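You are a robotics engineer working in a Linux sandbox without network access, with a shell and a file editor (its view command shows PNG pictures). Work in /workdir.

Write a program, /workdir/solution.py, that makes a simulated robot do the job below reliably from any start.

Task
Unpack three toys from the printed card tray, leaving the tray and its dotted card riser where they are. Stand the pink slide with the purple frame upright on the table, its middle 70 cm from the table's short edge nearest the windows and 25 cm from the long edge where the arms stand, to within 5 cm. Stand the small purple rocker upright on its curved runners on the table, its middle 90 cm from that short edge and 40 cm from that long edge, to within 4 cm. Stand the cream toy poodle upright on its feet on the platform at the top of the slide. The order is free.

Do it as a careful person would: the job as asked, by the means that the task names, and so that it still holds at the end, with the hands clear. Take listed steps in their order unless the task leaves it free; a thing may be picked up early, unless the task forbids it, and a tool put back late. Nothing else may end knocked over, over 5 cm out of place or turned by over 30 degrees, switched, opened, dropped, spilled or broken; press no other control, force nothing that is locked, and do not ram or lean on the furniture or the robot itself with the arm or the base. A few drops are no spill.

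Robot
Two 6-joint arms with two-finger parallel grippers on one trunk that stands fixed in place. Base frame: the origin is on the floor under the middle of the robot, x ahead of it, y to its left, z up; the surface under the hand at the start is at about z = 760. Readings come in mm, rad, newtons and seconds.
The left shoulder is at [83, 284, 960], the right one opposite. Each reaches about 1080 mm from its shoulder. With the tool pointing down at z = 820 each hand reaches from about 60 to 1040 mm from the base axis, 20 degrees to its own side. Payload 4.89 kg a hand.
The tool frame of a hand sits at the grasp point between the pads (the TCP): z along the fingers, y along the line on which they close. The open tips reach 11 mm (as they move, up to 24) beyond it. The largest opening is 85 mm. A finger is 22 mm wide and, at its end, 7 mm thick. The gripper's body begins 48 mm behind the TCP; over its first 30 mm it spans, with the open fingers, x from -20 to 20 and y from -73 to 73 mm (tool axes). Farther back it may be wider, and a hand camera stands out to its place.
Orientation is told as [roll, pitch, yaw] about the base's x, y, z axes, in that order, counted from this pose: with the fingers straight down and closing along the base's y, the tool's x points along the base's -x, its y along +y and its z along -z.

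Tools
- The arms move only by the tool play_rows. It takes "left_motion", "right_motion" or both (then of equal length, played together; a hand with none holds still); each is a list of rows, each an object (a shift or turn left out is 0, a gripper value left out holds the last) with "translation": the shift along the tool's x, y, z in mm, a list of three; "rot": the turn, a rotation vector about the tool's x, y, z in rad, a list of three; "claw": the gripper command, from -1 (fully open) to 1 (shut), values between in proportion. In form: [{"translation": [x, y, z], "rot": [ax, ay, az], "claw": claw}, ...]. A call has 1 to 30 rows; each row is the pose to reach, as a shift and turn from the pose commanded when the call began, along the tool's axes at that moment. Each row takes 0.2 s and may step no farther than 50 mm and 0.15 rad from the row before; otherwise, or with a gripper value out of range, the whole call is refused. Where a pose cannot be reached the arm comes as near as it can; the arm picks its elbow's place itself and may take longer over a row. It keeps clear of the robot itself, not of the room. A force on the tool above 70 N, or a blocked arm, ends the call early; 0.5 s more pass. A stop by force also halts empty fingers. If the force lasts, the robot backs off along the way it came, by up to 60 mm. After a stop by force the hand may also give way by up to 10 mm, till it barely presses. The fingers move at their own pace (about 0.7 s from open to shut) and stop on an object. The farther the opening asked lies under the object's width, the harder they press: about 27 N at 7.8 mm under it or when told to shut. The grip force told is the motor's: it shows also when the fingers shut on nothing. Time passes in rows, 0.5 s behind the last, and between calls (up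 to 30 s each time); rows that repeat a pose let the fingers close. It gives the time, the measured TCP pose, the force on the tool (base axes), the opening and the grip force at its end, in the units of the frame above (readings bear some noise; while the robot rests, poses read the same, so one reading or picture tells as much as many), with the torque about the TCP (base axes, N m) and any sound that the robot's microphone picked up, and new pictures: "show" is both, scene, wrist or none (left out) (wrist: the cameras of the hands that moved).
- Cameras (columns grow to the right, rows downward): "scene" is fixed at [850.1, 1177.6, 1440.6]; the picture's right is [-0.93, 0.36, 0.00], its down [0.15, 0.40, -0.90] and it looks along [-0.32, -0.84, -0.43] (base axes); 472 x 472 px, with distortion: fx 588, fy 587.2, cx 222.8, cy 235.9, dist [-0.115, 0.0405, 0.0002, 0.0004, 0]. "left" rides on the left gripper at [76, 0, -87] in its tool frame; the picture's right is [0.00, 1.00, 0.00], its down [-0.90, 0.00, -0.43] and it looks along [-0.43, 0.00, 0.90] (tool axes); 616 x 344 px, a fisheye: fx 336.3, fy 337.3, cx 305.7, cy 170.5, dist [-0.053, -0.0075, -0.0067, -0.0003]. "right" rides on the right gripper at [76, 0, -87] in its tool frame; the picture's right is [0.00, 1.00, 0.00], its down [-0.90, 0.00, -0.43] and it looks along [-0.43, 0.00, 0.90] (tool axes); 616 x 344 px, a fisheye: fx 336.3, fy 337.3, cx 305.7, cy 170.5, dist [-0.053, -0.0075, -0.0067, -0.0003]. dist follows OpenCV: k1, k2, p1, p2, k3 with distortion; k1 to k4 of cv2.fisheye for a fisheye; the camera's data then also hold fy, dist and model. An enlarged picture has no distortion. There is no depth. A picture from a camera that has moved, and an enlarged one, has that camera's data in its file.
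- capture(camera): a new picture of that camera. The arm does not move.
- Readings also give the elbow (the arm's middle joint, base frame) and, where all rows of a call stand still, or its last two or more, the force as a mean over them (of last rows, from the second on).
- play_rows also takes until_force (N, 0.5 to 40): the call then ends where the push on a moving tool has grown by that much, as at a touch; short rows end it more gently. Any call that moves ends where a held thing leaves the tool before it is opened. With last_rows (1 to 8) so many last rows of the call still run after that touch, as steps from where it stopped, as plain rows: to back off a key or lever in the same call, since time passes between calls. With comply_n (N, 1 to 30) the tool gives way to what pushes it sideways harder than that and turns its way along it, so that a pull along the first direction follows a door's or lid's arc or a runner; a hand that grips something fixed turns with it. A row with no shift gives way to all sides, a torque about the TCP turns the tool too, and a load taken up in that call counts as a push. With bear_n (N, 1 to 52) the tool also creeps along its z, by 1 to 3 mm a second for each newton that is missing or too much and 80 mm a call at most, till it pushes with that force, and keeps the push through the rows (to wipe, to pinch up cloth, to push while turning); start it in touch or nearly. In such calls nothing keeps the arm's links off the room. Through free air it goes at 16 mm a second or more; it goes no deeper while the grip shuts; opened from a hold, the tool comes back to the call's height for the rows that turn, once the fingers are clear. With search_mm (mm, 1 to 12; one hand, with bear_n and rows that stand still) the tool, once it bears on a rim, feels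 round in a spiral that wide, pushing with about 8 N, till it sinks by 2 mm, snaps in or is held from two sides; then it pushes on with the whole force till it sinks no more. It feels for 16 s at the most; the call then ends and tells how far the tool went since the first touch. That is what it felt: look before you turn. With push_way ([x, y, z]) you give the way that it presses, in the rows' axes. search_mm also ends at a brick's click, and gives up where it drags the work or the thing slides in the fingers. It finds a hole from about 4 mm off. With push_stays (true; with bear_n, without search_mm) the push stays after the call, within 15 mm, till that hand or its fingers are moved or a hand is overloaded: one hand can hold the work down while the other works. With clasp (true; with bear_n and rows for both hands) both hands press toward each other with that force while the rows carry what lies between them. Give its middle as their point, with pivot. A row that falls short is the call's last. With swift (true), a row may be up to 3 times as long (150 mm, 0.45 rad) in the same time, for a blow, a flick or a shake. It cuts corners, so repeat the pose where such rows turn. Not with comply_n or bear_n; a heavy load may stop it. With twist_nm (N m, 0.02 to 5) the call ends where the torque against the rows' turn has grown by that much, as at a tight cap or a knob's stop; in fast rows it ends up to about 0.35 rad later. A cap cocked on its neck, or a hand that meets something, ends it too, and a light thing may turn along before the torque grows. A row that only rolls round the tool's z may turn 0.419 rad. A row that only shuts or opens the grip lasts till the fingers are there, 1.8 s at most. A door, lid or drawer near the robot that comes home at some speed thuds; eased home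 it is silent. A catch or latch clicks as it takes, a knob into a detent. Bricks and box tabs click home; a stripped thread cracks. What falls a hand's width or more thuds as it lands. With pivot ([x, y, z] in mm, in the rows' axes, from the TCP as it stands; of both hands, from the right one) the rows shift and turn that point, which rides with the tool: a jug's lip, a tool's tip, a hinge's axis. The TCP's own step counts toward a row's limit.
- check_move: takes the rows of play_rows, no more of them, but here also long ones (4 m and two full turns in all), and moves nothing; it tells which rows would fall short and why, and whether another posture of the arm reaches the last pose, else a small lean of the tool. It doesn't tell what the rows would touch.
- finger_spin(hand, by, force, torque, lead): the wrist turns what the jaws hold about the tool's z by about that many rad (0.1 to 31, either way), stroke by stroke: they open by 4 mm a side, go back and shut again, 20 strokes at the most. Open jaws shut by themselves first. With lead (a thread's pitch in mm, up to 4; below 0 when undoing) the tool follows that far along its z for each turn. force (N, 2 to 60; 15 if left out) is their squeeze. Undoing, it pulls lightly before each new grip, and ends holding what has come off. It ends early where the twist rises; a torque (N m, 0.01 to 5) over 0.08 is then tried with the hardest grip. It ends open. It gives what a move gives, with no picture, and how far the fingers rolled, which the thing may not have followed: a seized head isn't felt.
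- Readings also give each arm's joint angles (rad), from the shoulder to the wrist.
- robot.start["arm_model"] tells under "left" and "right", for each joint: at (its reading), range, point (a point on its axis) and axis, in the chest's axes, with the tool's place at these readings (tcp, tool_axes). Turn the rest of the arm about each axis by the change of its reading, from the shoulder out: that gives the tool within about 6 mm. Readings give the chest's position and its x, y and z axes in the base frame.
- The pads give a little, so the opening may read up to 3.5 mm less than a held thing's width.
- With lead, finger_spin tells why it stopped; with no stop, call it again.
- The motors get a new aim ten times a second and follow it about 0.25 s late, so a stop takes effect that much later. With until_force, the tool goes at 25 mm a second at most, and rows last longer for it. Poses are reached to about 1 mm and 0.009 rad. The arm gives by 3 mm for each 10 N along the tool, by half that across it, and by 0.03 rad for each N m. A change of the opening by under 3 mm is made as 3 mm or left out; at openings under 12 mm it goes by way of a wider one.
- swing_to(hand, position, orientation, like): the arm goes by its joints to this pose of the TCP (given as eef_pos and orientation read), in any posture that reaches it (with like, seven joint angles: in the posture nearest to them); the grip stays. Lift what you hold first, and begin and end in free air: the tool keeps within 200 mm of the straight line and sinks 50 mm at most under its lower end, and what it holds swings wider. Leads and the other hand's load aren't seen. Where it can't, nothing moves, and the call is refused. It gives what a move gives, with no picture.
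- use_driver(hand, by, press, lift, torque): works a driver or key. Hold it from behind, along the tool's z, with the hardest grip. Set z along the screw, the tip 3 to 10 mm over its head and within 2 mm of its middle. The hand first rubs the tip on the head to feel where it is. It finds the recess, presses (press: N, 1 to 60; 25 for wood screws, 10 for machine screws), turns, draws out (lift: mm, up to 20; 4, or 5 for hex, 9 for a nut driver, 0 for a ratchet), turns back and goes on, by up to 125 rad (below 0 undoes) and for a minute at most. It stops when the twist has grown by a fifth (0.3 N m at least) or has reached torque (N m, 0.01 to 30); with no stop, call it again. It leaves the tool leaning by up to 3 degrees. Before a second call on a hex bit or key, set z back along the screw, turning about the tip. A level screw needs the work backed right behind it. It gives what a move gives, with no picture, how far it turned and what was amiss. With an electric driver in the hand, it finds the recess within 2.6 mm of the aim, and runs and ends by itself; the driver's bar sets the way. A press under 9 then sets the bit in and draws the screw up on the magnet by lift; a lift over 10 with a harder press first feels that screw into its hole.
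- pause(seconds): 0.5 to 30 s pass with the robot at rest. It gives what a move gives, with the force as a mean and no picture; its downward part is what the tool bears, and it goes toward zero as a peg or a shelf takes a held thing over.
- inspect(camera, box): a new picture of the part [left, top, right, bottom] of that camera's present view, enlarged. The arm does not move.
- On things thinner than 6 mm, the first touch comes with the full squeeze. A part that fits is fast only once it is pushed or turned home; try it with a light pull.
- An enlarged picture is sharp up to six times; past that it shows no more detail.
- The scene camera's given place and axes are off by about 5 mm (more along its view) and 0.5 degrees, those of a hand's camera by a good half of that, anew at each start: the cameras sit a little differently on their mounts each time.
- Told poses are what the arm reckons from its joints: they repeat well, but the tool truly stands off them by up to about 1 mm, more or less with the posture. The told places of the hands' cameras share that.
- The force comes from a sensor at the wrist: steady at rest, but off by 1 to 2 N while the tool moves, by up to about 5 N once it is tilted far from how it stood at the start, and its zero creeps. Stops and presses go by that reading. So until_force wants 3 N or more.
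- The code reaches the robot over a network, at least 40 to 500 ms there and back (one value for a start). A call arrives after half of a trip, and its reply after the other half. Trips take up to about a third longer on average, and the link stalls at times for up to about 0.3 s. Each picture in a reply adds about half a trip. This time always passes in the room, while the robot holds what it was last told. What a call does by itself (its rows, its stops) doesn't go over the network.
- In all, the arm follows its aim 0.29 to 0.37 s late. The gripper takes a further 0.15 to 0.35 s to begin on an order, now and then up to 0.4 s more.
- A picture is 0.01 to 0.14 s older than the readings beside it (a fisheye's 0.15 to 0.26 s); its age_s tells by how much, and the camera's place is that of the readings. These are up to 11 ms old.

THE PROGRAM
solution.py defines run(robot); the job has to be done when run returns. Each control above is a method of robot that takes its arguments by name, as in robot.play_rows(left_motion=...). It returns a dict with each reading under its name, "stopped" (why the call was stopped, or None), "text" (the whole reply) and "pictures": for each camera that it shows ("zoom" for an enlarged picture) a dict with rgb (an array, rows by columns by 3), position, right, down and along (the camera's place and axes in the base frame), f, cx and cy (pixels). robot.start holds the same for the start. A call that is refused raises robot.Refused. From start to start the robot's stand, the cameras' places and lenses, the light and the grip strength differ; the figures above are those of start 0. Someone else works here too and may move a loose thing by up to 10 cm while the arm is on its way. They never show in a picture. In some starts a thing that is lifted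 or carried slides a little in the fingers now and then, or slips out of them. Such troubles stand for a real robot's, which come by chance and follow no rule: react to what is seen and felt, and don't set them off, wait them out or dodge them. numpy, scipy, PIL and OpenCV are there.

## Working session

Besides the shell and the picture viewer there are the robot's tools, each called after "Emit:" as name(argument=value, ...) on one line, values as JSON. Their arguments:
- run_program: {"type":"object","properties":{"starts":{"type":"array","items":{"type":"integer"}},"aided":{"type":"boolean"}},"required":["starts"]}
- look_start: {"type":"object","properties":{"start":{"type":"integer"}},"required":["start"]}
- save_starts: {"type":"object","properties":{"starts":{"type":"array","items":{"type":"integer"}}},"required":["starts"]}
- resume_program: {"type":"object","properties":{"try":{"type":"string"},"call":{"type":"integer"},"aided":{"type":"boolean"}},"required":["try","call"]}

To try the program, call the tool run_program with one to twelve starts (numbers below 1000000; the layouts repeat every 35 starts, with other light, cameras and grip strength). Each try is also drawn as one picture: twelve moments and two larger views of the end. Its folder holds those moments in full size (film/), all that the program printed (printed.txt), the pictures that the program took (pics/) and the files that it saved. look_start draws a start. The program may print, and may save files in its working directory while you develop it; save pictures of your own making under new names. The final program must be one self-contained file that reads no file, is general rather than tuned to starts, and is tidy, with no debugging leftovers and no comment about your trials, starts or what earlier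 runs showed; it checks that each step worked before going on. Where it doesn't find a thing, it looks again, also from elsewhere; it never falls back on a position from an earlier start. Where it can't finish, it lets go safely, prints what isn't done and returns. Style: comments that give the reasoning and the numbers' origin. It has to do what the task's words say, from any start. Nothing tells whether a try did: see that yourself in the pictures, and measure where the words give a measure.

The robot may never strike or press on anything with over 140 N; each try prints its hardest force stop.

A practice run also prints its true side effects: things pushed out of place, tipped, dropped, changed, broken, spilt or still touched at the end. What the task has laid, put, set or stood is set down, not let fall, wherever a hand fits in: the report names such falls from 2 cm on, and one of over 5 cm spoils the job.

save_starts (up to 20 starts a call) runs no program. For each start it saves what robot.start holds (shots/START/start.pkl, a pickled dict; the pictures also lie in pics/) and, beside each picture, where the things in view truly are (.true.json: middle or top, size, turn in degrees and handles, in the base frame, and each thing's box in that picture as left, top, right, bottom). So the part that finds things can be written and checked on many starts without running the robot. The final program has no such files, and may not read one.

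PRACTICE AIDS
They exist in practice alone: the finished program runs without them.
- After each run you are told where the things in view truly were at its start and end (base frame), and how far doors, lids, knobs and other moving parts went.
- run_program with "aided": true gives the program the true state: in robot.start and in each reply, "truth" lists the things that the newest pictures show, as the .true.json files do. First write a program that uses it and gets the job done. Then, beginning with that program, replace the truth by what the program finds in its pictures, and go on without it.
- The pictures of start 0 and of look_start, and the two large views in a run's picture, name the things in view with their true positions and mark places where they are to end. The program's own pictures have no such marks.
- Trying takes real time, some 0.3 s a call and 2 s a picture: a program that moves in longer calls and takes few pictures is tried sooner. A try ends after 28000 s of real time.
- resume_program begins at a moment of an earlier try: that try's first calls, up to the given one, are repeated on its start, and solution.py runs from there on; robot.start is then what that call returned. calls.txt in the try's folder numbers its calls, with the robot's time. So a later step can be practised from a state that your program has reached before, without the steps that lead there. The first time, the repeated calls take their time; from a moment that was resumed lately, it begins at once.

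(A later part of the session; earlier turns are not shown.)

```bash
cd /workdir && cat src/p8.py
```

```text
# ---------------------------------------------------------------- the job

TOYS = (SLIDE, ROCKER, POODLE)     # the slide frees the way to the others, and carries the poodle
# Wide views as (eye, where it looks): the table's corner twice, the goals twice, the tray.
SURVEY = [((400, -480, 1280), (400, -480)), ((620, -620, 1230), (520, -680)), ((520, -150, 1250), (720, -150)),
          ((420, 50, 1250), (560, 200)), ((380, 130, 1280), (380, 130))]
ELSEWHERE = [np.array(shift) for shift in ((0, 0, 0), (-50, 60, -40), (40, -80, -60))]
# Turns of the hand for close views; the camera's tilt makes them views from different sides.
ROUNDS = [(-90, 0, 90, -45, 45, -135), (-135, -45, 45, 135, 0, -90), (-110, -20, 70, 20, -160, 160)]


def apart(toy, a, b):
    """How far a toy's middle has gone between two poses."""
    return np.linalg.norm(placed(a, toy.middle) - placed(b, toy.middle))


class Job:
    def __init__(self, robot):
        self.robot, self.arm, self.scene = robot, Arm(robot, 'right'), Scene()
        self.misses = Counter()                                    # failed holds, by toy and kind
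        self.fallen = set()                                        # to be set down anew, wherever they landed
        self.last_seen, self.unconfirmed, self.holding = {}, {}, None

    # ---- looking

    def go(self, goal, opening=85):
        """Take the empty hand to a pose, well above all that is known."""
        way = route(self.scene.relief(), self.arm.pose, goal, max(opening, self.arm.width), 50)
        if not (way and self.arm.may_go(way)):
            return False
        return self.arm.follow(way[:1]) and self.arm.follow(way[1:], opening=opening)

    def wide_views(self, stations, shift):
        views = []
        for eye, target in stations:
            along = unit(np.array([*target, TABLE_Z]) - eye)
            right = unit(cross(X, along))
            camera = eye + shift, np.stack([right, cross(along, right), along], axis=1)
            if self.go(compose(camera, inverse(self.arm.mount))):
                views.append(self.arm.view())
        return views

    def close_views(self, place, radius, yaws, count=3, distance=330):
        """Enlarged views with the fingers down, or leant toward the arm's foot where that is too far."""
        views, (eye, axes) = [], self.arm.mount
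        leans = [turn(unit(cross(UP, FOOT - place)) * np.radians(a)) for a in (0, 15, 30)]
        for yaw in yaws:
            tools = [(place - R @ (eye + distance * axes[:, 2]), R) for R in leans @ upright_tool(place, yaw)[1]]
            tools = [tool for tool in tools if joints_for(tool) is not None]
            if len(views) < count and tools and self.go(tools[0]):
                views.append(self.arm.view(place, radius))
        return views

    def park_left_arm(self):
        """One hand does the job; the other waits high up and out to its side."""
        left, park = Arm(self.robot, 'left'), upright_tool((250, 800, 1150), 70)
        if not left.follow([shifted(left.pose, max(park[0][2] - left.pose[0][2], 0) * UP), park]):
            print('The left arm did not get fully out of the way.')
        self.arm.reading = left.reading

    def survey(self):
        scene, arm, views = self.scene, self.arm, []
        for shift in ELSEWHERE:
            views = self.wide_views(SURVEY, shift)
            if len(views) < 4 or not scene.find_corner(views[:2]):
                continue
            scene.find_white(views)
            if scene.find_tray(views[-2:], views[-1].eye):
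                break
        else:
            raise Stuck("the table's corner or the tray was not found")
        toys_end = placed(scene.poses[TRAY], np.array([-100, 15, 30]))
        close = []
        for yaws in ((-100, -35, 30, 95, -135, 0, 60), *ROUNDS[1:]):
            close += self.close_views(toys_end, 190, yaws, 4, 370)
            mount = correct_mount(close, arm.mount)
            if mount is not None:
                arm.mount = mount
                break
        else:
            raise Stuck("the camera's place on the hand could not be measured")
        views = [View(v.picture, v.tool, v.width, arm.mount) for v in views + close]
        views, close = views[:-len(close)], views[-len(close):]
        scene.find_corner(views[:2])
        scene.find_tray(views[-2:], scene.middle(TRAY))
        for toy in TOYS:
            self.last_seen[toy] = toys_end
            for place in scene.blobs(toy, views[-2:] + close[:2], toys_end)[:6]:
                pose = scene.identify(toy, close, place)
                if pose is not None:
                    scene.poses[toy], self.last_seen[toy] = pose, placed(pose, toy.middle)
                    break
            else:
                self.locate(toy)
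        scene.map_clutter(views)

    def examine(self, toy, place, yaws):
        views = self.close_views(place, toy.spread + 45, yaws)
        pose = self.scene.identify(toy, views, place)
        if pose is not None:
            self.scene.poses[toy], self.last_seen[toy] = pose, placed(pose, toy.middle)
        return pose is not None

    def locate(self, toy):
        """Look where the toy should be; failing that, look round from above and try what has its colour."""
        scene, near, tried = self.scene, self.last_seen[toy], []
        if self.examine(toy, near, ROUNDS[0]):
            return True
        x, y = np.clip(near[:2], (330, -600), (560, 250))          # where the camera can look straight down
        for shift, yaws in zip(ELSEWHERE, ROUNDS[1:] + ROUNDS[:1]):
            stations = [((x, y - 80, 1230), near[:2]), ((x - 30, y + 40, 1250), near[:2])]
            views = self.wide_views(stations + (SURVEY if shift.any() else []), shift)
            places = scene.blobs(toy, views, near)
            for place in sorted(places, key=lambda p: sum(np.linalg.norm(p - other) < 45 for other in tried))[:4]:
                if self.examine(toy, place, yaws):
                    return True
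                tried.append(place)                                # in the next round, new places come first
        scene.poses.pop(toy, None)
        return False

    def look_round(self, moved_toy):
        """A toy is not where it was left: whatever else is near may have been moved with it."""
        scene = self.scene
        if scene.in_tray(scene.middle(moved_toy), 100):
            x, y, _ = scene.middle(TRAY)
            stations = [((x + 40, y - 200, 1250), (x + 40, y - 50)), ((x, y - 120, 1280), (x, y - 120))]
            for shift in ELSEWHERE:
                if scene.find_tray(self.wide_views(stations, shift), scene.middle(TRAY)):
                    break
        for toy in TOYS:
            if toy is not moved_toy and np.linalg.norm(self.last_seen[toy] - scene.middle(moved_toy)) < 300:
                self.locate(toy)

    # ---- judging

    def in_place(self, toy):
        """Whether the toy, as last seen, stands as the task asks, with 12 mm of the tolerance left
        for what the cameras get wrong."""
        scene = self.scene
        if toy not in scene.poses or toy in self.fallen or toy is POODLE and not self.in_place(SLIDE):
            return False
        origin, R = scene.poses[toy]
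        if toy is POODLE:
            off = placed(inverse(scene.poses[SLIDE]), origin) - PLATFORM
            return angle(R[:, 2], UP) < 15 and np.all(np.abs(off) < (20, 18, 8))
        return (angle(R[:, 2], UP) < 20 and abs(origin[2] - TABLE_Z) < 8
                and np.linalg.norm((scene.middle(toy) - scene.goal(toy))[:2]) < GOALS[toy][2] - 12)

    def goals(self, toy):
        """The poses in which the toy may end.  The slide's chute does not point at the near edge,
        lest a poodle that slips go down it and off the table.  The poodle faces along the slide,
        so that the fingers that hold its nose and tail have room between the plates."""
        if toy is not POODLE:
            yaws = range(45, 316, 15) if toy is SLIDE else range(0, 360, 15)
            return [toy.resting(-UP, yaw, self.scene.goal(toy)) for yaw in yaws]
        return [compose(self.scene.poses[SLIDE], (PLATFORM, yawed(yaw))) for yaw in (0, 180) if self.in_place(SLIDE)]

    def may_move(self, toy):
        """The hand keeps off the table while it might run into a larger toy that it has lost sight
        of.  The poodle waits for the slide, unless it is on the slide or on the slide's goal."""
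        scene, poodle = self.scene, self.last_seen[POODLE]
        if any(other not in scene.poses for other in TOYS[:TOYS.index(toy)]):
            return False
        if toy is ROCKER or self.in_place(SLIDE):
            return True
        hinders = not scene.in_tray(poodle) and (
            np.linalg.norm(poodle - scene.goal(SLIDE)) < 130
            or poodle[2] > TABLE_Z + 45 and np.linalg.norm(poodle - self.last_seen[SLIDE]) < 230)
        return hinders == (toy is POODLE)

    # ---- handling

    def move(self, toy):
        """One pick and one set-down, to the goal or a stage nearer to it; False if there is no way."""
        scene, arm = self.scene, self.arm
        planner, relief = Planner(scene, toy, self.goals(toy)), scene.relief()
        for grasp, place in planner.moves(arm.mount, self.misses):
            tool, opening = compose(scene.poses[toy], grasp.tool), grasp.site.opening
            way_in, way_on = route(relief, arm.pose, backed(tool), opening, 40), planner.way(tool, grasp, place)
            if way_in and way_on and arm.may_go([*way_in, tool]) and arm.may_go([tool, *way_on]):
                if arm.follow(way_in, 30, opening) and self.pick(toy, grasp):
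                    self.carry(planner, grasp, place, way_on)
                arm.rise()
                return True
        return False

    def pick(self, toy, grasp):
        scene, arm, site = self.scene, self.arm, grasp.site
        pose, start = scene.poses[toy], arm.pose
        # Someone may have moved it meanwhile.  Where a second look from above has shown that
        # nobody did, it was the close view that was poor.
        if toy not in self.unconfirmed or apart(toy, self.unconfirmed.pop(toy), pose) > 4:
            seen = scene.confirm(toy, arm.view(scene.middle(toy), toy.radius + 30))
            if seen is None or apart(toy, seen, pose) > 7 or angle(seen[1] @ site.closing, pose[1] @ site.closing) > 10:
                self.unconfirmed[toy] = pose
                return False
        if arm.follow([compose(pose, grasp.tool)], 5, until_force=6):
            arm.grip(0)
            if abs(arm.width - site.width) < 4.5:                  # the pads give by up to 3.5 mm
                self.holding = site
                return True
            arm.grip(site.opening)
        self.misses[toy, kind(site)] += 1
        arm.follow([start], 15)
        return False

    def carry(self, planner, grasp, place, way):
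        """Lift, go in short legs, and see after each how the toy sits in the fingers."""
        scene, arm, toy, site, width = self.scene, self.arm, planner.toy, grasp.site, self.arm.width
        self.fallen.add(toy)                                       # till it is felt to stand
        for legs in range(40):
            length = 6 if legs else 1
            went, way, held = arm.follow(way[:length], 20), way[length:], inverse(grasp.tool)
            scene.poses[toy] = compose(arm.pose, held)
            if not went:
                arm.grip(0)                                        # fingers that have lost it take a while to shut
            if arm.width < site.width / 4:
                self.misses[toy, kind(site)] += 0.5
                self.last_seen[toy] = np.r_[scene.middle(toy)[:2], scene.support(scene.middle(toy)) + 20]
                self.holding = None
                del scene.poses[toy]
                return
            # In the hand's shade the poodle has no telling colour; but it cannot tilt unless the opening shrinks.
            seen = held if toy is POODLE else scene.in_hand(
                toy, arm.view() if toy is SLIDE else arm.view(scene.middle(toy), toy.radius + 35), held, site)
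            astray = not went or abs(arm.width - width) > 3.5
            if astray or legs > 15:                                # settle for the nearest bare table
                planner.goals, width = [], arm.width
            if astray or seen is not held:
                grasp = grasp._replace(tool=inverse(seen))
                place, way = self.replan(planner, grasp)
            if not way and place is not None and scene.support(placed(place, toy.middle)) > TABLE_Z + 50:
                hover = arm.pose
                if self.platform_stands(place) and (self.lower(toy, grasp, 8) or arm.width < site.width / 4):
                    break
                # The slide may now be anywhere within 10 cm: keep over all that and stand the poodle aside.
                arm.follow([hover], 15)
                anywhere = [*scene.middle(SLIDE)[:2], TABLE_Z + 138 - 200, 200]
                planner.goals, planner.relief = [], scene.relief(toy, anywhere)
                place, way = self.replan(planner, grasp)
            if not way:
                self.lower(toy, grasp, 30)
                break
        scene.poses[toy] = compose(arm.pose, inverse(grasp.tool))
        self.last_seen[toy] = scene.middle(toy)
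        self.let_go()

    def replan(self, planner, grasp):
        """A new place and the way there.  If no rest suits the hold, the toy is put down as it hangs."""
        arm, toy = self.arm, planner.toy
        now = compose(arm.pose, inverse(grasp.tool))
        as_it_hangs = [shifted(now, (spot - placed(now, toy.middle)) * [1, 1, 0] - UP * (now[0][2] - TABLE_Z))
                       for spot in planner.free_spots()]
        fitting = (place for stage in planner.stages(now) for _, place in planner.placings(arm.pose, grasp, stage)[:4])
        for place in itertools.chain(fitting, as_it_hangs):
            way = planner.way(arm.pose, grasp, place)
            if way and arm.may_go(way):
                return place, way
        return None, []

    def platform_stands(self, place):
        seen = self.scene.confirm(SLIDE, self.arm.view())
        return seen is not None and np.linalg.norm(placed(seen, PLATFORM) - place[0]) < 7

    def lower(self, toy, grasp, beyond):
        """Down till the toy bears on something, at most so far beyond where it should.  True if it
        does, still held, and no more than 16 mm early: a toy can slide that far in the fingers."""
        arm, start = self.arm, self.arm.pose
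        drop = self.scene.relief(toy).room_for_balls(toy.at(compose(start, inverse(grasp.tool))))
        stands = (self.feel_down(drop + beyond) and start[0][2] - arm.pose[0][2] > drop - 16
                  and arm.width > grasp.site.width / 4 and 'left the tool' not in arm.reading['text'])
        if stands:
            self.fallen.discard(toy)
        return stands

    def feel_down(self, depth):
        """Rows of 1.5 mm keep the push at the touch near 10 N, in spite of the arm's lag."""
        return not self.arm.follow([shifted(self.arm.pose, -depth * UP)], 1.5, until_force=4)

    def let_go(self):
        self.arm.grip(min(max(self.holding.opening, self.arm.width + 14), 85))
        self.holding = None
        self.arm.follow([backed(self.arm.pose)], 12)

    def bring(self, toy):
        """Look and move in turn till the toy is seen in place; True if nothing had to be done."""
        for attempt in range(7):
            before = self.last_seen[toy]
            if not self.locate(toy):
                return False
            if np.linalg.norm(self.last_seen[toy] - before) > 15:
                self.look_round(toy)
            if self.in_place(toy):
                return attempt == 0
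            if not self.may_move(toy):
                return False
            if not self.move(toy):
                self.fallen.discard(toy)                           # nothing more can be done about that
                return False
        return False

    def work(self):
        self.park_left_arm()
        self.survey()
        # The last round only looks: it finds all three in place after the last touch.
        for _ in range(4):
            if all([self.bring(toy) for toy in TOYS]):
                return

    def leave(self):
        """Set down what the hand still holds, and go up out of the way."""
        if self.holding:
            self.feel_down(self.arm.pose[0][2] - TABLE_Z)
            self.let_go()
        self.arm.rise()


def run(robot):
    job = Job(robot)
    for step in (job.work, job.leave):
        try:
            step()
        except Exception as trouble:                               # whatever ends the work, the hand must let go
            print('Stopped:', repr(trouble))
    undone = [toy.name for toy in TOYS if not job.in_place(toy)]
    print('Not in place: ' + ', '.join(undone) if undone else 'All three toys stand where they should.')
```

Emit:
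run_program(starts=[590,523,551,529,226,218,585,507])

```text
start 590: the program ran to its end; ended at 497 s after 280 calls; force stops 0; side effects: none; picture: runs/035_start590/film.png
truly, at the start (base frame, mm): toy rocker middle [310.0, 120.0, 809.0], turned 72.0 degrees; marble table centre top [730.0, 110.0, 760.0], turned 90.0 degrees; toy slide middle [438.0, 148.0, 794.0], turned 72.0 degrees; marble table window end top [650.0, -430.0, 760.0], turned 90.0 degrees; toy poodle middle [328.0, 186.0, 811.0], turned -80.0 degrees; slide platform top [440.0, 211.0, 794.0], turned 72.0 degrees; cut plastic tie middle [561.0, 371.0, 765.0], turned 90.0 degrees; tray side flap middle [500.0, 500.0, 792.0], turned to 41.0 degrees (shut 0.0, open 85.0); cut plastic tie middle [479.0, 374.0, 765.0], turned 90.0 degrees; cut plastic tie middle [468.0, 347.0, 765.0], turned 90.0 degrees; cut plastic tie middle [473.0, 409.0, 765.0], turned 90.0 degrees; tray front tab middle [623.0, 452.0, 774.0], turned to 38.0 degrees (shut 0.0, open 85.0); cut plastic tie middle [493.0, 440.0, 765.0], turned 90.0 degrees; tray front flap middle [563.0, 219.0, 771.0], turned to 14.0 degrees (shut 0.0, open 85.0); cut plastic tie middle [399.0, 420.0, 765.0], turned 90.0 degrees; tray corner tab middle [364.0, 524.0, 817.0], turned to 30.0 degrees (shut 0.0, open 85.0)
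truly, at the end (base frame, mm): toy rocker middle [699.0, -1.0, 783.0], turned 45.0 degrees; marble table centre top [730.0, 110.0, 760.0], turned 90.0 degrees; toy slide middle [540.0, -204.0, 829.0], turned 42.0 degrees; marble table window end top [650.0, -430.0, 760.0], turned 90.0 degrees; toy poodle middle [584.0, -164.0, 865.0], turned -138.0 degrees; slide platform top [585.0, -163.0, 847.0], turned 42.0 degrees; blue dress doll head middle [673.0, -400.0, 774.0], turned to 0.9 degrees (shut 0.0, open 50.0); blue dress doll left arm middle [709.0, -384.0, 769.0], turned to -18.9 degrees (shut 0.0, open 170.0); blue dress doll left hair lock middle [693.0, -386.0, 762.0], turned to 0.0 degrees (shut 0.0, open 80.0); blue dress doll left hair lock end middle [713.0, -380.0, 763.0], turned to -0.0 degrees (shut 0.0, open 130.0); blue dress doll middle [710.0, -400.0, 773.0], turned 90.0 degrees; blue dress doll left leg middle [747.0, -392.0, 784.0], turned to 37.0 degrees (shut 0.0, open 90.0); blue dress doll right leg middle [746.0, -408.0, 785.0], turned to 39.0 degrees (shut 0.0, open 90.0); blue dress doll right arm middle [709.0, -416.0, 769.0], turned to -18.7 degrees (shut 0.0, open 170.0); blue dress doll right hair lock middle [693.0, -420.0, 762.0], turned to -0.0 degrees (shut 0.0, open 80.0); blue dress doll right hair lock end middle [715.0, -434.0, 763.0], turned to 0.0 degrees (shut 0.0, open 130.0)
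truly, parts that move: tray side flap turns from 0 (shut) to 85 (open) degrees: 41 at the start, 41 to 41 on the way, 41 at the end; tray front tab turns from 0 (shut) to 85 (open) degrees: 38 at the start, 38 to 38 on the way, 38 at the end; tray front flap turns from 0 (shut) to 85 (open) degrees: 14 at the start, 14 to 14 on the way, 14 at the end; tray corner tab turns from 0 (shut) to 85 (open) degrees: 30 at the start, 30 to 30 on the way, 30 at the end; blue dress doll head turns from 0 (shut) to 50 (open) degrees: 0.9 at the start, 0.9 to 0.9 on the way, 0.9 at the end; blue dress doll left arm turns from 0 (shut) to 170 (open) degrees: -18.9 at the start, -18.9 to -18.9 on the way, -18.9 at the end; blue dress doll left hair lock turns from 0 (shut) to 80 (open) degrees: 0 at the start, 0 to 0 on the way, 0 at the end; blue dress doll left leg turns from 0 (shut) to 90 (open) degrees: 37 at the start, 37 to 37 on the way, 37 at the end
All three toys stand where they should.

start 523: the program ran to its end; ended at 615 s after 357 calls; force stops 0; side effects: none; picture: runs/035_start523/film.png
truly, at the start (base frame, mm): toy rocker middle [360.0, 120.0, 809.0], turned 72.0 degrees; marble table centre top [780.0, 110.0, 760.0], turned 90.0 degrees; toy slide middle [488.0, 148.0, 794.0], turned 72.0 degrees; marble table window end top [700.0, -430.0, 760.0], turned 90.0 degrees; toy poodle middle [378.0, 186.0, 811.0], turned -80.0 degrees; slide platform top [490.0, 211.0, 794.0], turned 72.0 degrees; cut plastic tie middle [518.0, 347.0, 765.0], turned 90.0 degrees; cut plastic tie middle [529.0, 374.0, 765.0], turned 90.0 degrees; cut plastic tie middle [523.0, 409.0, 765.0], turned 90.0 degrees; printed card tray middle [477.0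, 253.0, 808.0], turned 72.0 degrees; cut plastic tie middle [543.0, 440.0, 765.0], turned 90.0 degrees; tray front flap middle [613.0, 219.0, 771.0], turned to 14.0 degrees (shut 0.0, open 85.0); tray side flap middle [550.0, 500.0, 792.0], turned to 41.0 degrees (shut 0.0, open 85.0); cut plastic tie middle [449.0, 420.0, 765.0], turned 90.0 degrees; tray corner tab middle [414.0, 524.0, 817.0], turned to 30.0 degrees (shut 0.0, open 85.0); tray front tab middle [673.0, 452.0, 774.0], turned to 38.0 degrees (shut 0.0, open 85.0)
truly, at the end (base frame, mm): toy rocker middle [750.0, 5.0, 782.0], turned -91.0 degrees; marble table centre top [780.0, 110.0, 760.0], turned 90.0 degrees; toy slide middle [599.0, -198.0, 829.0], turned 59.0 degrees; marble table window end top [700.0, -430.0, 760.0], turned 90.0 degrees; toy poodle middle [630.0, -146.0, 865.0], turned -121.0 degrees; slide platform top [630.0, -146.0, 847.0], turned 59.0 degrees; blue dress doll head middle [723.0, -400.0, 774.0], turned to 0.9 degrees (shut 0.0, open 50.0); blue dress doll left arm middle [759.0, -384.0, 769.0], turned to -18.9 degrees (shut 0.0, open 170.0); blue dress doll left hair lock middle [743.0, -386.0, 762.0], turned to 0.0 degrees (shut 0.0, open 80.0); blue dress doll left hair lock end middle [763.0, -380.0, 763.0], turned to -0.0 degrees (shut 0.0, open 130.0); blue dress doll middle [760.0, -400.0, 773.0], turned 90.0 degrees; blue dress doll left leg middle [797.0, -392.0, 784.0], turned to 37.0 degrees (shut 0.0, open 90.0); blue dress doll right leg middle [796.0, -408.0, 785.0], turned to 39.0 degrees (shut 0.0, open 90.0); blue dress doll right arm middle [759.0, -416.0, 769.0], turned to -18.7 degrees (shut 0.0, open 170.0); blue dress doll right hair lock middle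 [743.0, -420.0, 762.0], turned to -0.0 degrees (shut 0.0, open 80.0); blue dress doll right hair lock end middle [765.0, -434.0, 763.0], turned to 0.0 degrees (shut 0.0, open 130.0)
truly, parts that move: tray front flap turns from 0 (shut) to 85 (open) degrees: 14 at the start, 14 to 14 on the way, 14 at the end; tray side flap turns from 0 (shut) to 85 (open) degrees: 41 at the start, 41 to 41.1 on the way, 41.1 at the end; tray corner tab turns from 0 (shut) to 85 (open) degrees: 30 at the start, 30 to 30 on the way, 30 at the end; tray front tab turns from 0 (shut) to 85 (open) degrees: 38 at the start, 38 to 38 on the way, 38 at the end; blue dress doll head turns from 0 (shut) to 50 (open) degrees: 0.9 at the start, 0.9 to 0.9 on the way, 0.9 at the end; blue dress doll right hair lock end turns from 0 (shut) to 130 (open) degrees: 0 at the start, 0 to 0 on the way, 0 at the end; blue dress doll right leg turns from 0 (shut) to 90 (open) degrees: 39 at the start, 39 to 39 on the way, 39 at the end; blue dress doll left leg turns from 0 (shut) to 90 (open) degrees: 37 at the start, 37 to 37 on the way, 37 at the end
All three toys stand where they should.

start 551: the program ran to its end; ended at 689 s after 367 calls; force stops 0; side effects: none; picture: runs/035_start551/film.png
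truly, at the start (base frame, mm): toy rocker middle [360.0, 120.0, 809.0], turned 72.0 degrees; marble table centre top [780.0, 110.0, 760.0], turned 90.0 degrees; toy slide middle [488.0, 148.0, 794.0], turned 72.0 degrees; marble table window end top [700.0, -430.0, 760.0], turned 90.0 degrees; toy poodle middle [378.0, 186.0, 811.0], turned -80.0 degrees; slide platform top [490.0, 211.0, 794.0], turned 72.0 degrees; tray front tab middle [673.0, 452.0, 774.0], turned to 38.0 degrees (shut 0.0, open 85.0); cut plastic tie middle [611.0, 371.0, 765.0], turned 90.0 degrees; blue dress doll head middle [723.0, -400.0, 774.0], turned to 0.9 degrees (shut 0.0, open 50.0); blue dress doll left arm middle [759.0, -384.0, 769.0], turned to -18.9 degrees (shut 0.0, open 170.0); blue dress doll left hair lock middle [743.0, -386.0, 762.0], turned to 0.0 degrees (shut 0.0, open 80.0); tray side flap middle [550.0, 500.0, 792.0], turned to 41.0 degrees (shut 0.0, open 85.0); blue dress doll left hair lock end middle [763.0, -380.0, 763.0], turned to -0.0 degrees (shut 0.0, open 130.0); blue dress doll middle [760.0, -400.0, 773.0], turned 90.0 degrees; blue dress doll left leg middle [797.0, -392.0, 784.0], turned to 37.0 degrees (shut 0.0, open 90.0); cut plastic tie middle [543.0, 440.0, 765.0], turned 90.0 degrees
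truly, at the end (base frame, mm): toy rocker middle [748.0, 0.0, 783.0], turned 16.0 degrees; marble table centre top [780.0, 110.0, 760.0], turned 90.0 degrees; toy slide middle [602.0, -203.0, 829.0], turned -148.0 degrees; marble table window end top [700.0, -430.0, 760.0], turned 90.0 degrees; toy poodle middle [550.0, -235.0, 865.0], turned -148.0 degrees; slide platform top [550.0, -235.0, 847.0], turned -148.0 degrees; blue dress doll left hair lock end middle [755.0, -379.0, 764.0], turned to 0.8 degrees (shut 0.0, open 130.0); blue dress doll head middle [757.0, -416.0, 773.0], turned to 1.0 degrees (shut 0.0, open 50.0); blue dress doll left hair lock middle [755.0, -401.0, 763.0], turned to -65.6 degrees (shut 0.0, open 80.0); blue dress doll right hair lock middle [751.0, -431.0, 763.0], turned to 78.5 degrees (shut 0.0, open 80.0); blue dress doll left arm middle [790.0, -394.0, 769.0], turned to -18.0 degrees (shut 0.0, open 170.0); blue dress doll right hair lock end middle [750.0, -457.0, 764.0], turned to -13.5 degrees (shut 0.0, open 130.0); twist tie middle [600.0, -550.0, 765.0], turned 90.0 degrees; blue dress doll middle [793.0, -410.0, 772.0], turned 100.0 degrees; blue dress doll right arm middle [795.0, -426.0, 769.0], turned to -16.8 degrees (shut 0.0, open 170.0); blue dress doll left leg middle [828.0, -396.0, 784.0], turned to 37.0 degrees (shut 0.0, open 90.0)
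truly, parts that move: tray front tab turns from 0 (shut) to 85 (open) degrees: 38 at the start, 38 to 38 on the way, 38 at the end; blue dress doll head turns from 0 (shut) to 50 (open) degrees: 0.9 at the start, 0.9 to 1.1 on the way, 1 at the end; blue dress doll left arm turns from 0 (shut) to 170 (open) degrees: -18.9 at the start, -18.9 to -18 on the way, -18 at the end; blue dress doll left hair lock turns from 0 (shut) to 80 (open) degrees: 0 at the start, -66 to 0 on the way, -65.6 at the end; tray side flap turns from 0 (shut) to 85 (open) degrees: 41 at the start, 41 to 41.1 on the way, 41.1 at the end; blue dress doll left hair lock end turns from 0 (shut) to 130 (open) degrees: -0 at the start, -0 to 0.8 on the way, 0.8 at the end; blue dress doll left leg turns from 0 (shut) to 90 (open) degrees: 37 at the start, 37 to 37 on the way, 37 at the end; blue dress doll right leg turns from 0 (shut) to 90 (open) degrees: 39 at the start, 38.9 to 39 on the way, 38.9 at the end
All three toys stand where they should.

start 529: the program ran to its end; ended at 439 s after 462 calls; force stops 0; side effects: none; picture: runs/035_start529/film.png
truly, at the start (base frame, mm): toy rocker middle [310.0, 120.0, 809.0], turned 72.0 degrees; marble table centre top [730.0, 110.0, 760.0], turned 90.0 degrees; toy slide middle [438.0, 148.0, 794.0], turned 72.0 degrees; marble table window end top [650.0, -430.0, 760.0], turned 90.0 degrees; toy poodle middle [328.0, 186.0, 811.0], turned -80.0 degrees; slide platform top [440.0, 211.0, 794.0], turned 72.0 degrees; tray side flap middle [500.0, 500.0, 792.0], turned to 41.0 degrees (shut 0.0, open 85.0); cut plastic tie middle [473.0, 409.0, 765.0], turned 90.0 degrees; cut plastic tie middle [479.0, 374.0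, 765.0], turned 90.0 degrees; cut plastic tie middle [493.0, 440.0, 765.0], turned 90.0 degrees; cut plastic tie middle [468.0, 347.0, 765.0], turned 90.0 degrees; tray corner tab middle [364.0, 524.0, 817.0], turned to 30.0 degrees (shut 0.0, open 85.0); tray front tab middle [623.0, 452.0, 774.0], turned to 38.0 degrees (shut 0.0, open 85.0); cut plastic tie middle [399.0, 420.0, 765.0], turned 90.0 degrees; printed card tray middle [427.0, 253.0, 808.0], turned 72.0 degrees; tray front flap middle [563.0, 219.0, 771.0], turned to 14.0 degrees (shut 0.0, open 85.0)
truly, at the end (base frame, mm): toy rocker middle [310.0, 120.0, 809.0], turned 72.0 degrees; marble table centre top [730.0, 110.0, 760.0], turned 90.0 degrees; toy slide middle [549.0, -201.0, 829.0], turned -135.0 degrees; marble table window end top [650.0, -430.0, 760.0], turned 90.0 degrees; toy poodle middle [328.0, 186.0, 811.0], turned -80.0 degrees; slide platform top [507.0, -243.0, 847.0], turned -135.0 degrees; blue dress doll head middle [673.0, -400.0, 774.0], turned to 0.9 degrees (shut 0.0, open 50.0); blue dress doll left hair lock middle [693.0, -386.0, 762.0], turned to 0.0 degrees (shut 0.0, open 80.0); blue dress doll left arm middle [709.0, -384.0, 769.0], turned to -18.9 degrees (shut 0.0, open 170.0); blue dress doll left hair lock end middle [713.0, -380.0, 763.0], turned to -0.0 degrees (shut 0.0, open 130.0); blue dress doll middle [710.0, -400.0, 773.0], turned 90.0 degrees; blue dress doll left leg middle [747.0, -392.0, 784.0], turned to 37.0 degrees (shut 0.0, open 90.0); blue dress doll right hair lock end middle [715.0, -434.0, 763.0], turned to 0.0 degrees (shut 0.0, open 130.0); blue dress doll right leg middle [746.0, -408.0, 785.0], turned to 39.0 degrees (shut 0.0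, open 90.0); twist tie middle [550.0, -550.0, 765.0], turned 90.0 degrees; dotted card riser middle [306.0, 153.0, 777.0], turned 72.0 degrees
truly, parts that move: tray side flap turns from 0 (shut) to 85 (open) degrees: 41 at the start, 41 to 41 on the way, 41 at the end; tray corner tab turns from 0 (shut) to 85 (open) degrees: 30 at the start, 30 to 30 on the way, 30 at the end; tray front tab turns from 0 (shut) to 85 (open) degrees: 38 at the start, 38 to 38 on the way, 38 at the end; tray front flap turns from 0 (shut) to 85 (open) degrees: 14 at the start, 14 to 14 on the way, 14 at the end; blue dress doll head turns from 0 (shut) to 50 (open) degrees: 0.9 at the start, 0.9 to 0.9 on the way, 0.9 at the end; blue dress doll right hair lock end turns from 0 (shut) to 130 (open) degrees: 0 at the start, 0 to 0 on the way, 0 at the end; blue dress doll right leg turns from 0 (shut) to 90 (open) degrees: 39 at the start, 39 to 39 on the way, 39 at the end; blue dress doll right hair lock turns from 0 (shut) to 80 (open) degrees: -0 at the start, -0 to -0 on the way, -0 at the end
Not in place: slide, rocker, poodle

start 226: the program ran to its end; ended at 495 s after 258 calls; force stops 0; side effects: none; picture: runs/035_start226/film.png
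truly, at the start (base frame, mm): toy rocker middle [260.0, 70.0, 809.0], turned 72.0 degrees; marble table centre top [680.0, 60.0, 760.0], turned 90.0 degrees; toy slide middle [388.0, 98.0, 794.0], turned 72.0 degrees; marble table window end top [600.0, -480.0, 760.0], turned 90.0 degrees; toy poodle middle [278.0, 136.0, 811.0], turned -80.0 degrees; slide platform top [390.0, 161.0, 794.0], turned 72.0 degrees; big doll head middle [746.0, 322.0, 775.0], turned to -0.0 degrees (shut 0.0, open 50.0); tray front tab middle [573.0, 402.0, 774.0], turned to 38.0 degrees (shut 0.0, open 85.0); big doll left arm middle [814.0, 370.0, 773.0], turned to -2.0 degrees (shut 0.0, open 170.0); big doll middle [817.0, 343.0, 775.0], turned 103.0 degrees; red dress doll head middle [873.0, 220.0, 870.0], turned to 0.3 degrees (shut 0.0, open 50.0); big doll right arm middle [827.0, 317.0, 772.0], turned to -4.0 degrees (shut 0.0, open 170.0); red dress doll right arm middle [895.0, 207.0, 876.0], turned to 45.5 degrees (shut 0.0, open 170.0); cut plastic tie middle [511.0, 321.0, 765.0], turned 90.0 degrees; red dress doll middle [889.0, 208.0, 858.0], turned 84.0 degrees; tray side flap middle [450.0, 450.0, 792.0], turned to 41.0 degrees (shut 0.0, open 85.0)
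truly, at the end (base frame, mm): toy rocker middle [648.0, -47.0, 783.0], turned 61.0 degrees; marble table centre top [680.0, 60.0, 760.0], turned 90.0 degrees; toy slide middle [497.0, -250.0, 829.0], turned 60.0 degrees; marble table window end top [600.0, -480.0, 760.0], turned 90.0 degrees; toy poodle middle [527.0, -197.0, 865.0], turned -119.0 degrees; slide platform top [527.0, -198.0, 847.0], turned 60.0 degrees; blue dress doll head middle [623.0, -450.0, 774.0], turned to 0.9 degrees (shut 0.0, open 50.0); blue dress doll left arm middle [659.0, -434.0, 769.0], turned to -18.9 degrees (shut 0.0, open 170.0); blue dress doll left hair lock middle [643.0, -436.0, 762.0], turned to 0.0 degrees (shut 0.0, open 80.0); blue dress doll left hair lock end middle [663.0, -430.0, 763.0], turned to -0.0 degrees (shut 0.0, open 130.0); blue dress doll middle [660.0, -450.0, 773.0], turned 90.0 degrees; blue dress doll left leg middle [697.0, -442.0, 784.0], turned to 37.0 degrees (shut 0.0, open 90.0); blue dress doll right leg middle [696.0, -458.0, 785.0], turned to 39.0 degrees (shut 0.0, open 90.0); blue dress doll right arm middle [659.0, -466.0, 769.0], turned to -18.7 degrees (shut 0.0, open 170.0); blue dress doll right hair lock middle [643.0, -470.0, 762.0], turned to -0.0 degrees (shut 0.0, open 80.0); blue dress doll right hair lock end middle [665.0, -484.0, 763.0], turned to 0.0 degrees (shut 0.0, open 130.0)
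truly, parts that move: big doll head turns from 0 (shut) to 50 (open) degrees: -0 at the start, -0 to -0 on the way, -0 at the end; tray front tab turns from 0 (shut) to 85 (open) degrees: 38 at the start, 38 to 38 on the way, 38 at the end; big doll left arm turns from 0 (shut) to 170 (open) degrees: -2 at the start, -2 to -2 on the way, -2 at the end; red dress doll head turns from 0 (shut) to 50 (open) degrees: 0.3 at the start, 0.3 to 0.3 on the way, 0.3 at the end; big doll right arm turns from 0 (shut) to 170 (open) degrees: -4 at the start, -4 to -4 on the way, -4 at the end; red dress doll right arm turns from 0 (shut) to 170 (open) degrees: 45.5 at the start, 45.5 to 45.5 on the way, 45.5 at the end; tray side flap turns from 0 (shut) to 85 (open) degrees: 41 at the start, 41 to 41.1 on the way, 41.1 at the end; blue dress doll left leg turns from 0 (shut) to 90 (open) degrees: 37 at the start, 37 to 37 on the way, 37 at the end
All three toys stand where they should.

start 218: the program ran to its end; ended at 495 s after 261 calls; force stops 0; side effects: none; picture: runs/035_start218/film.png
truly, at the start (base frame, mm): toy rocker middle [360.0, 120.0, 809.0], turned 72.0 degrees; marble table centre top [780.0, 110.0, 760.0], turned 90.0 degrees; toy slide middle [488.0, 148.0, 794.0], turned 72.0 degrees; marble table window end top [700.0, -430.0, 760.0], turned 90.0 degrees; toy poodle middle [378.0, 186.0, 811.0], turned -80.0 degrees; slide platform top [490.0, 211.0, 794.0], turned 72.0 degrees; tray front tab middle [673.0, 452.0, 774.0], turned to 38.0 degrees (shut 0.0, open 85.0); tray side flap middle [550.0, 500.0, 792.0], turned to 41.0 degrees (shut 0.0, open 85.0); cut plastic tie middle [543.0, 440.0, 765.0], turned 90.0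 degrees; big doll head middle [846.0, 372.0, 775.0], turned to -0.0 degrees (shut 0.0, open 50.0); cut plastic tie middle [529.0, 374.0, 765.0], turned 90.0 degrees; cut plastic tie middle [523.0, 409.0, 765.0], turned 90.0 degrees; cut plastic tie middle [518.0, 347.0, 765.0], turned 90.0 degrees; tray front flap middle [613.0, 219.0, 771.0], turned to 14.0 degrees (shut 0.0, open 85.0); red dress doll head middle [973.0, 270.0, 870.0], turned to 0.3 degrees (shut 0.0, open 50.0); big doll left arm middle [914.0, 420.0, 773.0], turned to -2.0 degrees (shut 0.0, open 170.0)
truly, at the end (base frame, mm): toy rocker middle [754.0, -2.0, 783.0], turned 16.0 degrees; marble table centre top [780.0, 110.0, 760.0], turned 90.0 degrees; toy slide middle [600.0, -203.0, 829.0], turned 45.0 degrees; marble table window end top [700.0, -430.0, 760.0], turned 90.0 degrees; toy poodle middle [644.0, -160.0, 865.0], turned -136.0 degrees; slide platform top [643.0, -160.0, 847.0], turned 45.0 degrees; blue dress doll head middle [723.0, -400.0, 774.0], turned to 0.9 degrees (shut 0.0, open 50.0); blue dress doll left arm middle [759.0, -384.0, 769.0], turned to -18.9 degrees (shut 0.0, open 170.0); blue dress doll left hair lock middle [743.0, -386.0, 762.0], turned to 0.0 degrees (shut 0.0, open 80.0); blue dress doll left hair lock end middle [763.0, -380.0, 763.0], turned to -0.0 degrees (shut 0.0, open 130.0); blue dress doll left leg middle [797.0, -392.0, 784.0], turned to 37.0 degrees (shut 0.0, open 90.0); blue dress doll middle [760.0, -400.0, 773.0], turned 90.0 degrees; blue dress doll right leg middle [796.0, -408.0, 785.0], turned to 39.0 degrees (shut 0.0, open 90.0); blue dress doll right arm middle [759.0, -416.0, 769.0], turned to -18.7 degrees (shut 0.0, open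 170.0); blue dress doll right hair lock middle [743.0, -420.0, 762.0], turned to -0.0 degrees (shut 0.0, open 80.0); blue dress doll right hair lock end middle [765.0, -434.0, 763.0], turned to 0.0 degrees (shut 0.0, open 130.0)
truly, parts that move: tray front tab turns from 0 (shut) to 85 (open) degrees: 38 at the start, 38 to 38 on the way, 38 at the end; tray side flap turns from 0 (shut) to 85 (open) degrees: 41 at the start, 41 to 41.1 on the way, 41.1 at the end; big doll head turns from 0 (shut) to 50 (open) degrees: -0 at the start, -0 to -0 on the way, -0 at the end; tray front flap turns from 0 (shut) to 85 (open) degrees: 14 at the start, 14 to 14 on the way, 14 at the end; red dress doll head turns from 0 (shut) to 50 (open) degrees: 0.3 at the start, 0.3 to 0.3 on the way, 0.3 at the end; big doll left arm turns from 0 (shut) to 170 (open) degrees: -2 at the start, -2 to -2 on the way, -2 at the end; blue dress doll head turns from 0 (shut) to 50 (open) degrees: 0.9 at the start, 0.9 to 0.9 on the way, 0.9 at the end; blue dress doll right hair lock end turns from 0 (shut) to 130 (open) degrees: 0 at the start, 0 to 0 on the way, 0 at the end
All three toys stand where they should.

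start 585: the program ran to its end; ended at 483 s after 258 calls; force stops 0; side effects: none; picture: runs/035_start585/film.png
truly, at the start (base frame, mm): toy rocker middle [310.0, 70.0, 809.0], turned 72.0 degrees; marble table centre top [730.0, 60.0, 760.0], turned 90.0 degrees; toy slide middle [438.0, 98.0, 794.0], turned 72.0 degrees; marble table window end top [650.0, -480.0, 760.0], turned 90.0 degrees; toy poodle middle [328.0, 136.0, 811.0], turned -80.0 degrees; slide platform top [440.0, 161.0, 794.0], turned 72.0 degrees; cut plastic tie middle [479.0, 324.0, 765.0], turned 90.0 degrees; cut plastic tie middle [468.0, 297.0, 765.0], turned 90.0 degrees; cut plastic tie middle [473.0, 359.0, 765.0], turned 90.0 degrees; tray side flap middle [500.0, 450.0, 792.0], turned to 41.0 degrees (shut 0.0, open 85.0); cut plastic tie middle [493.0, 390.0, 765.0], turned 90.0 degrees; tray front tab middle [623.0, 402.0, 774.0], turned to 38.0 degrees (shut 0.0, open 85.0); cut plastic tie middle [399.0, 370.0, 765.0], turned 90.0 degrees; tray front flap middle [563.0, 169.0, 771.0], turned to 14.0 degrees (shut 0.0, open 85.0); printed card tray middle [427.0, 203.0, 808.0], turned 72.0 degrees; tray corner tab middle [364.0, 474.0, 817.0], turned to 30.0 degrees (shut 0.0, open 85.0)
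truly, at the end (base frame, mm): toy rocker middle [702.0, -51.0, 783.0], turned 60.0 degrees; marble table centre top [730.0, 60.0, 760.0], turned 90.0 degrees; toy slide middle [550.0, -253.0, 829.0], turned 45.0 degrees; marble table window end top [650.0, -480.0, 760.0], turned 90.0 degrees; toy poodle middle [594.0, -209.0, 865.0], turned -137.0 degrees; slide platform top [592.0, -210.0, 847.0], turned 45.0 degrees; blue dress doll head middle [673.0, -450.0, 774.0], turned to 0.9 degrees (shut 0.0, open 50.0); blue dress doll left arm middle [709.0, -434.0, 769.0], turned to -18.9 degrees (shut 0.0, open 170.0); blue dress doll left hair lock middle [693.0, -436.0, 762.0], turned to 0.0 degrees (shut 0.0, open 80.0); blue dress doll left hair lock end middle [713.0, -430.0, 763.0], turned to -0.0 degrees (shut 0.0, open 130.0); blue dress doll left leg middle [747.0, -442.0, 784.0], turned to 37.0 degrees (shut 0.0, open 90.0); blue dress doll middle [710.0, -450.0, 773.0], turned 90.0 degrees; blue dress doll right leg middle [746.0, -458.0, 785.0], turned to 39.0 degrees (shut 0.0, open 90.0); blue dress doll right arm middle [709.0, -466.0, 769.0], turned to -18.7 degrees (shut 0.0, open 170.0); blue dress doll right hair lock middle [693.0, -470.0, 762.0], turned to -0.0 degrees (shut 0.0, open 80.0); blue dress doll right hair lock end middle [715.0, -484.0, 763.0], turned to 0.0 degrees (shut 0.0, open 130.0)
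truly, parts that move: tray side flap turns from 0 (shut) to 85 (open) degrees: 41 at the start, 41 to 41.1 on the way, 41.1 at the end; tray front tab turns from 0 (shut) to 85 (open) degrees: 38 at the start, 38 to 38 on the way, 38 at the end; tray front flap turns from 0 (shut) to 85 (open) degrees: 14 at the start, 14 to 14 on the way, 14 at the end; tray corner tab turns from 0 (shut) to 85 (open) degrees: 30 at the start, 30 to 30 on the way, 30 at the end; blue dress doll head turns from 0 (shut) to 50 (open) degrees: 0.9 at the start, 0.9 to 0.9 on the way, 0.9 at the end; blue dress doll right leg turns from 0 (shut) to 90 (open) degrees: 39 at the start, 39 to 39 on the way, 39 at the end; blue dress doll right hair lock end turns from 0 (shut) to 130 (open) degrees: 0 at the start, 0 to 0 on the way, 0 at the end; blue dress doll right arm turns from 0 (shut) to 170 (open) degrees: -18.7 at the start, -18.7 to -18.7 on the way, -18.7 at the end
All three toys stand where they should.

start 507: the program ran to its end; ended at 495 s after 257 calls; force stops 0; side effects: none; picture: runs/035_start507/film.png
truly, at the start (base frame, mm): toy rocker middle [310.0, 70.0, 809.0], turned 72.0 degrees; marble table centre top [730.0, 60.0, 760.0], turned 90.0 degrees; toy slide middle [438.0, 98.0, 794.0], turned 72.0 degrees; marble table window end top [650.0, -480.0, 760.0], turned 90.0 degrees; toy poodle middle [328.0, 136.0, 811.0], turned -80.0 degrees; slide platform top [440.0, 161.0, 794.0], turned 72.0 degrees; tray front flap middle [563.0, 169.0, 771.0], turned to 14.0 degrees (shut 0.0, open 85.0); cut plastic tie middle [561.0, 321.0, 765.0], turned 90.0 degrees; cut plastic tie middle [468.0, 297.0, 765.0], turned 90.0 degrees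; cut plastic tie middle [479.0, 324.0, 765.0], turned 90.0 degrees; tray front tab middle [623.0, 402.0, 774.0], turned to 38.0 degrees (shut 0.0, open 85.0); cut plastic tie middle [473.0, 359.0, 765.0], turned 90.0 degrees; printed card tray middle [427.0, 203.0, 808.0], turned 72.0 degrees; cut plastic tie middle [493.0, 390.0, 765.0], turned 90.0 degrees; tray side flap middle [500.0, 450.0, 792.0], turned to 41.0 degrees (shut 0.0, open 85.0); big doll head middle [796.0, 322.0, 775.0], turned to -0.0 degrees (shut 0.0, open 50.0)
truly, at the end (base frame, mm): toy rocker middle [699.0, -50.0, 783.0], turned 60.0 degrees; marble table centre top [730.0, 60.0, 760.0], turned 90.0 degrees; toy slide middle [548.0, -253.0, 829.0], turned 45.0 degrees; marble table window end top [650.0, -480.0, 760.0], turned 90.0 degrees; toy poodle middle [590.0, -208.0, 865.0], turned -135.0 degrees; slide platform top [590.0, -210.0, 847.0], turned 45.0 degrees; blue dress doll head middle [673.0, -450.0, 774.0], turned to 0.9 degrees (shut 0.0, open 50.0); blue dress doll left arm middle [709.0, -434.0, 769.0], turned to -18.9 degrees (shut 0.0, open 170.0); blue dress doll left hair lock middle [693.0, -436.0, 762.0], turned to 0.0 degrees (shut 0.0, open 80.0); blue dress doll left hair lock end middle [713.0, -430.0, 763.0], turned to -0.0 degrees (shut 0.0, open 130.0); blue dress doll left leg middle [747.0, -442.0, 784.0], turned to 37.0 degrees (shut 0.0, open 90.0); blue dress doll middle [710.0, -450.0, 773.0], turned 90.0 degrees; blue dress doll right leg middle [746.0, -458.0, 785.0], turned to 39.0 degrees (shut 0.0, open 90.0); blue dress doll right arm middle [709.0, -466.0, 769.0], turned to -18.7 degrees (shut 0.0, open 170.0); blue dress doll right hair lock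 middle [693.0, -470.0, 762.0], turned to -0.0 degrees (shut 0.0, open 80.0); blue dress doll right hair lock end middle [715.0, -484.0, 763.0], turned to 0.0 degrees (shut 0.0, open 130.0)
truly, parts that move: tray front flap turns from 0 (shut) to 85 (open) degrees: 14 at the start, 14 to 14 on the way, 14 at the end; tray front tab turns from 0 (shut) to 85 (open) degrees: 38 at the start, 38 to 38 on the way, 38 at the end; tray side flap turns from 0 (shut) to 85 (open) degrees: 41 at the start, 41 to 41.1 on the way, 41.1 at the end; big doll head turns from 0 (shut) to 50 (open) degrees: -0 at the start, -0 to -0 on the way, -0 at the end; blue dress doll left arm turns from 0 (shut) to 170 (open) degrees: -18.9 at the start, -18.9 to -18.9 on the way, -18.9 at the end; blue dress doll head turns from 0 (shut) to 50 (open) degrees: 0.9 at the start, 0.9 to 0.9 on the way, 0.9 at the end; blue dress doll left hair lock turns from 0 (shut) to 80 (open) degrees: 0 at the start, 0 to 0 on the way, 0 at the end; blue dress doll left hair lock end turns from 0 (shut) to 130 (open) degrees: -0 at the start, -0 to -0 on the way, -0 at the end
All three toys stand where they should.
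```

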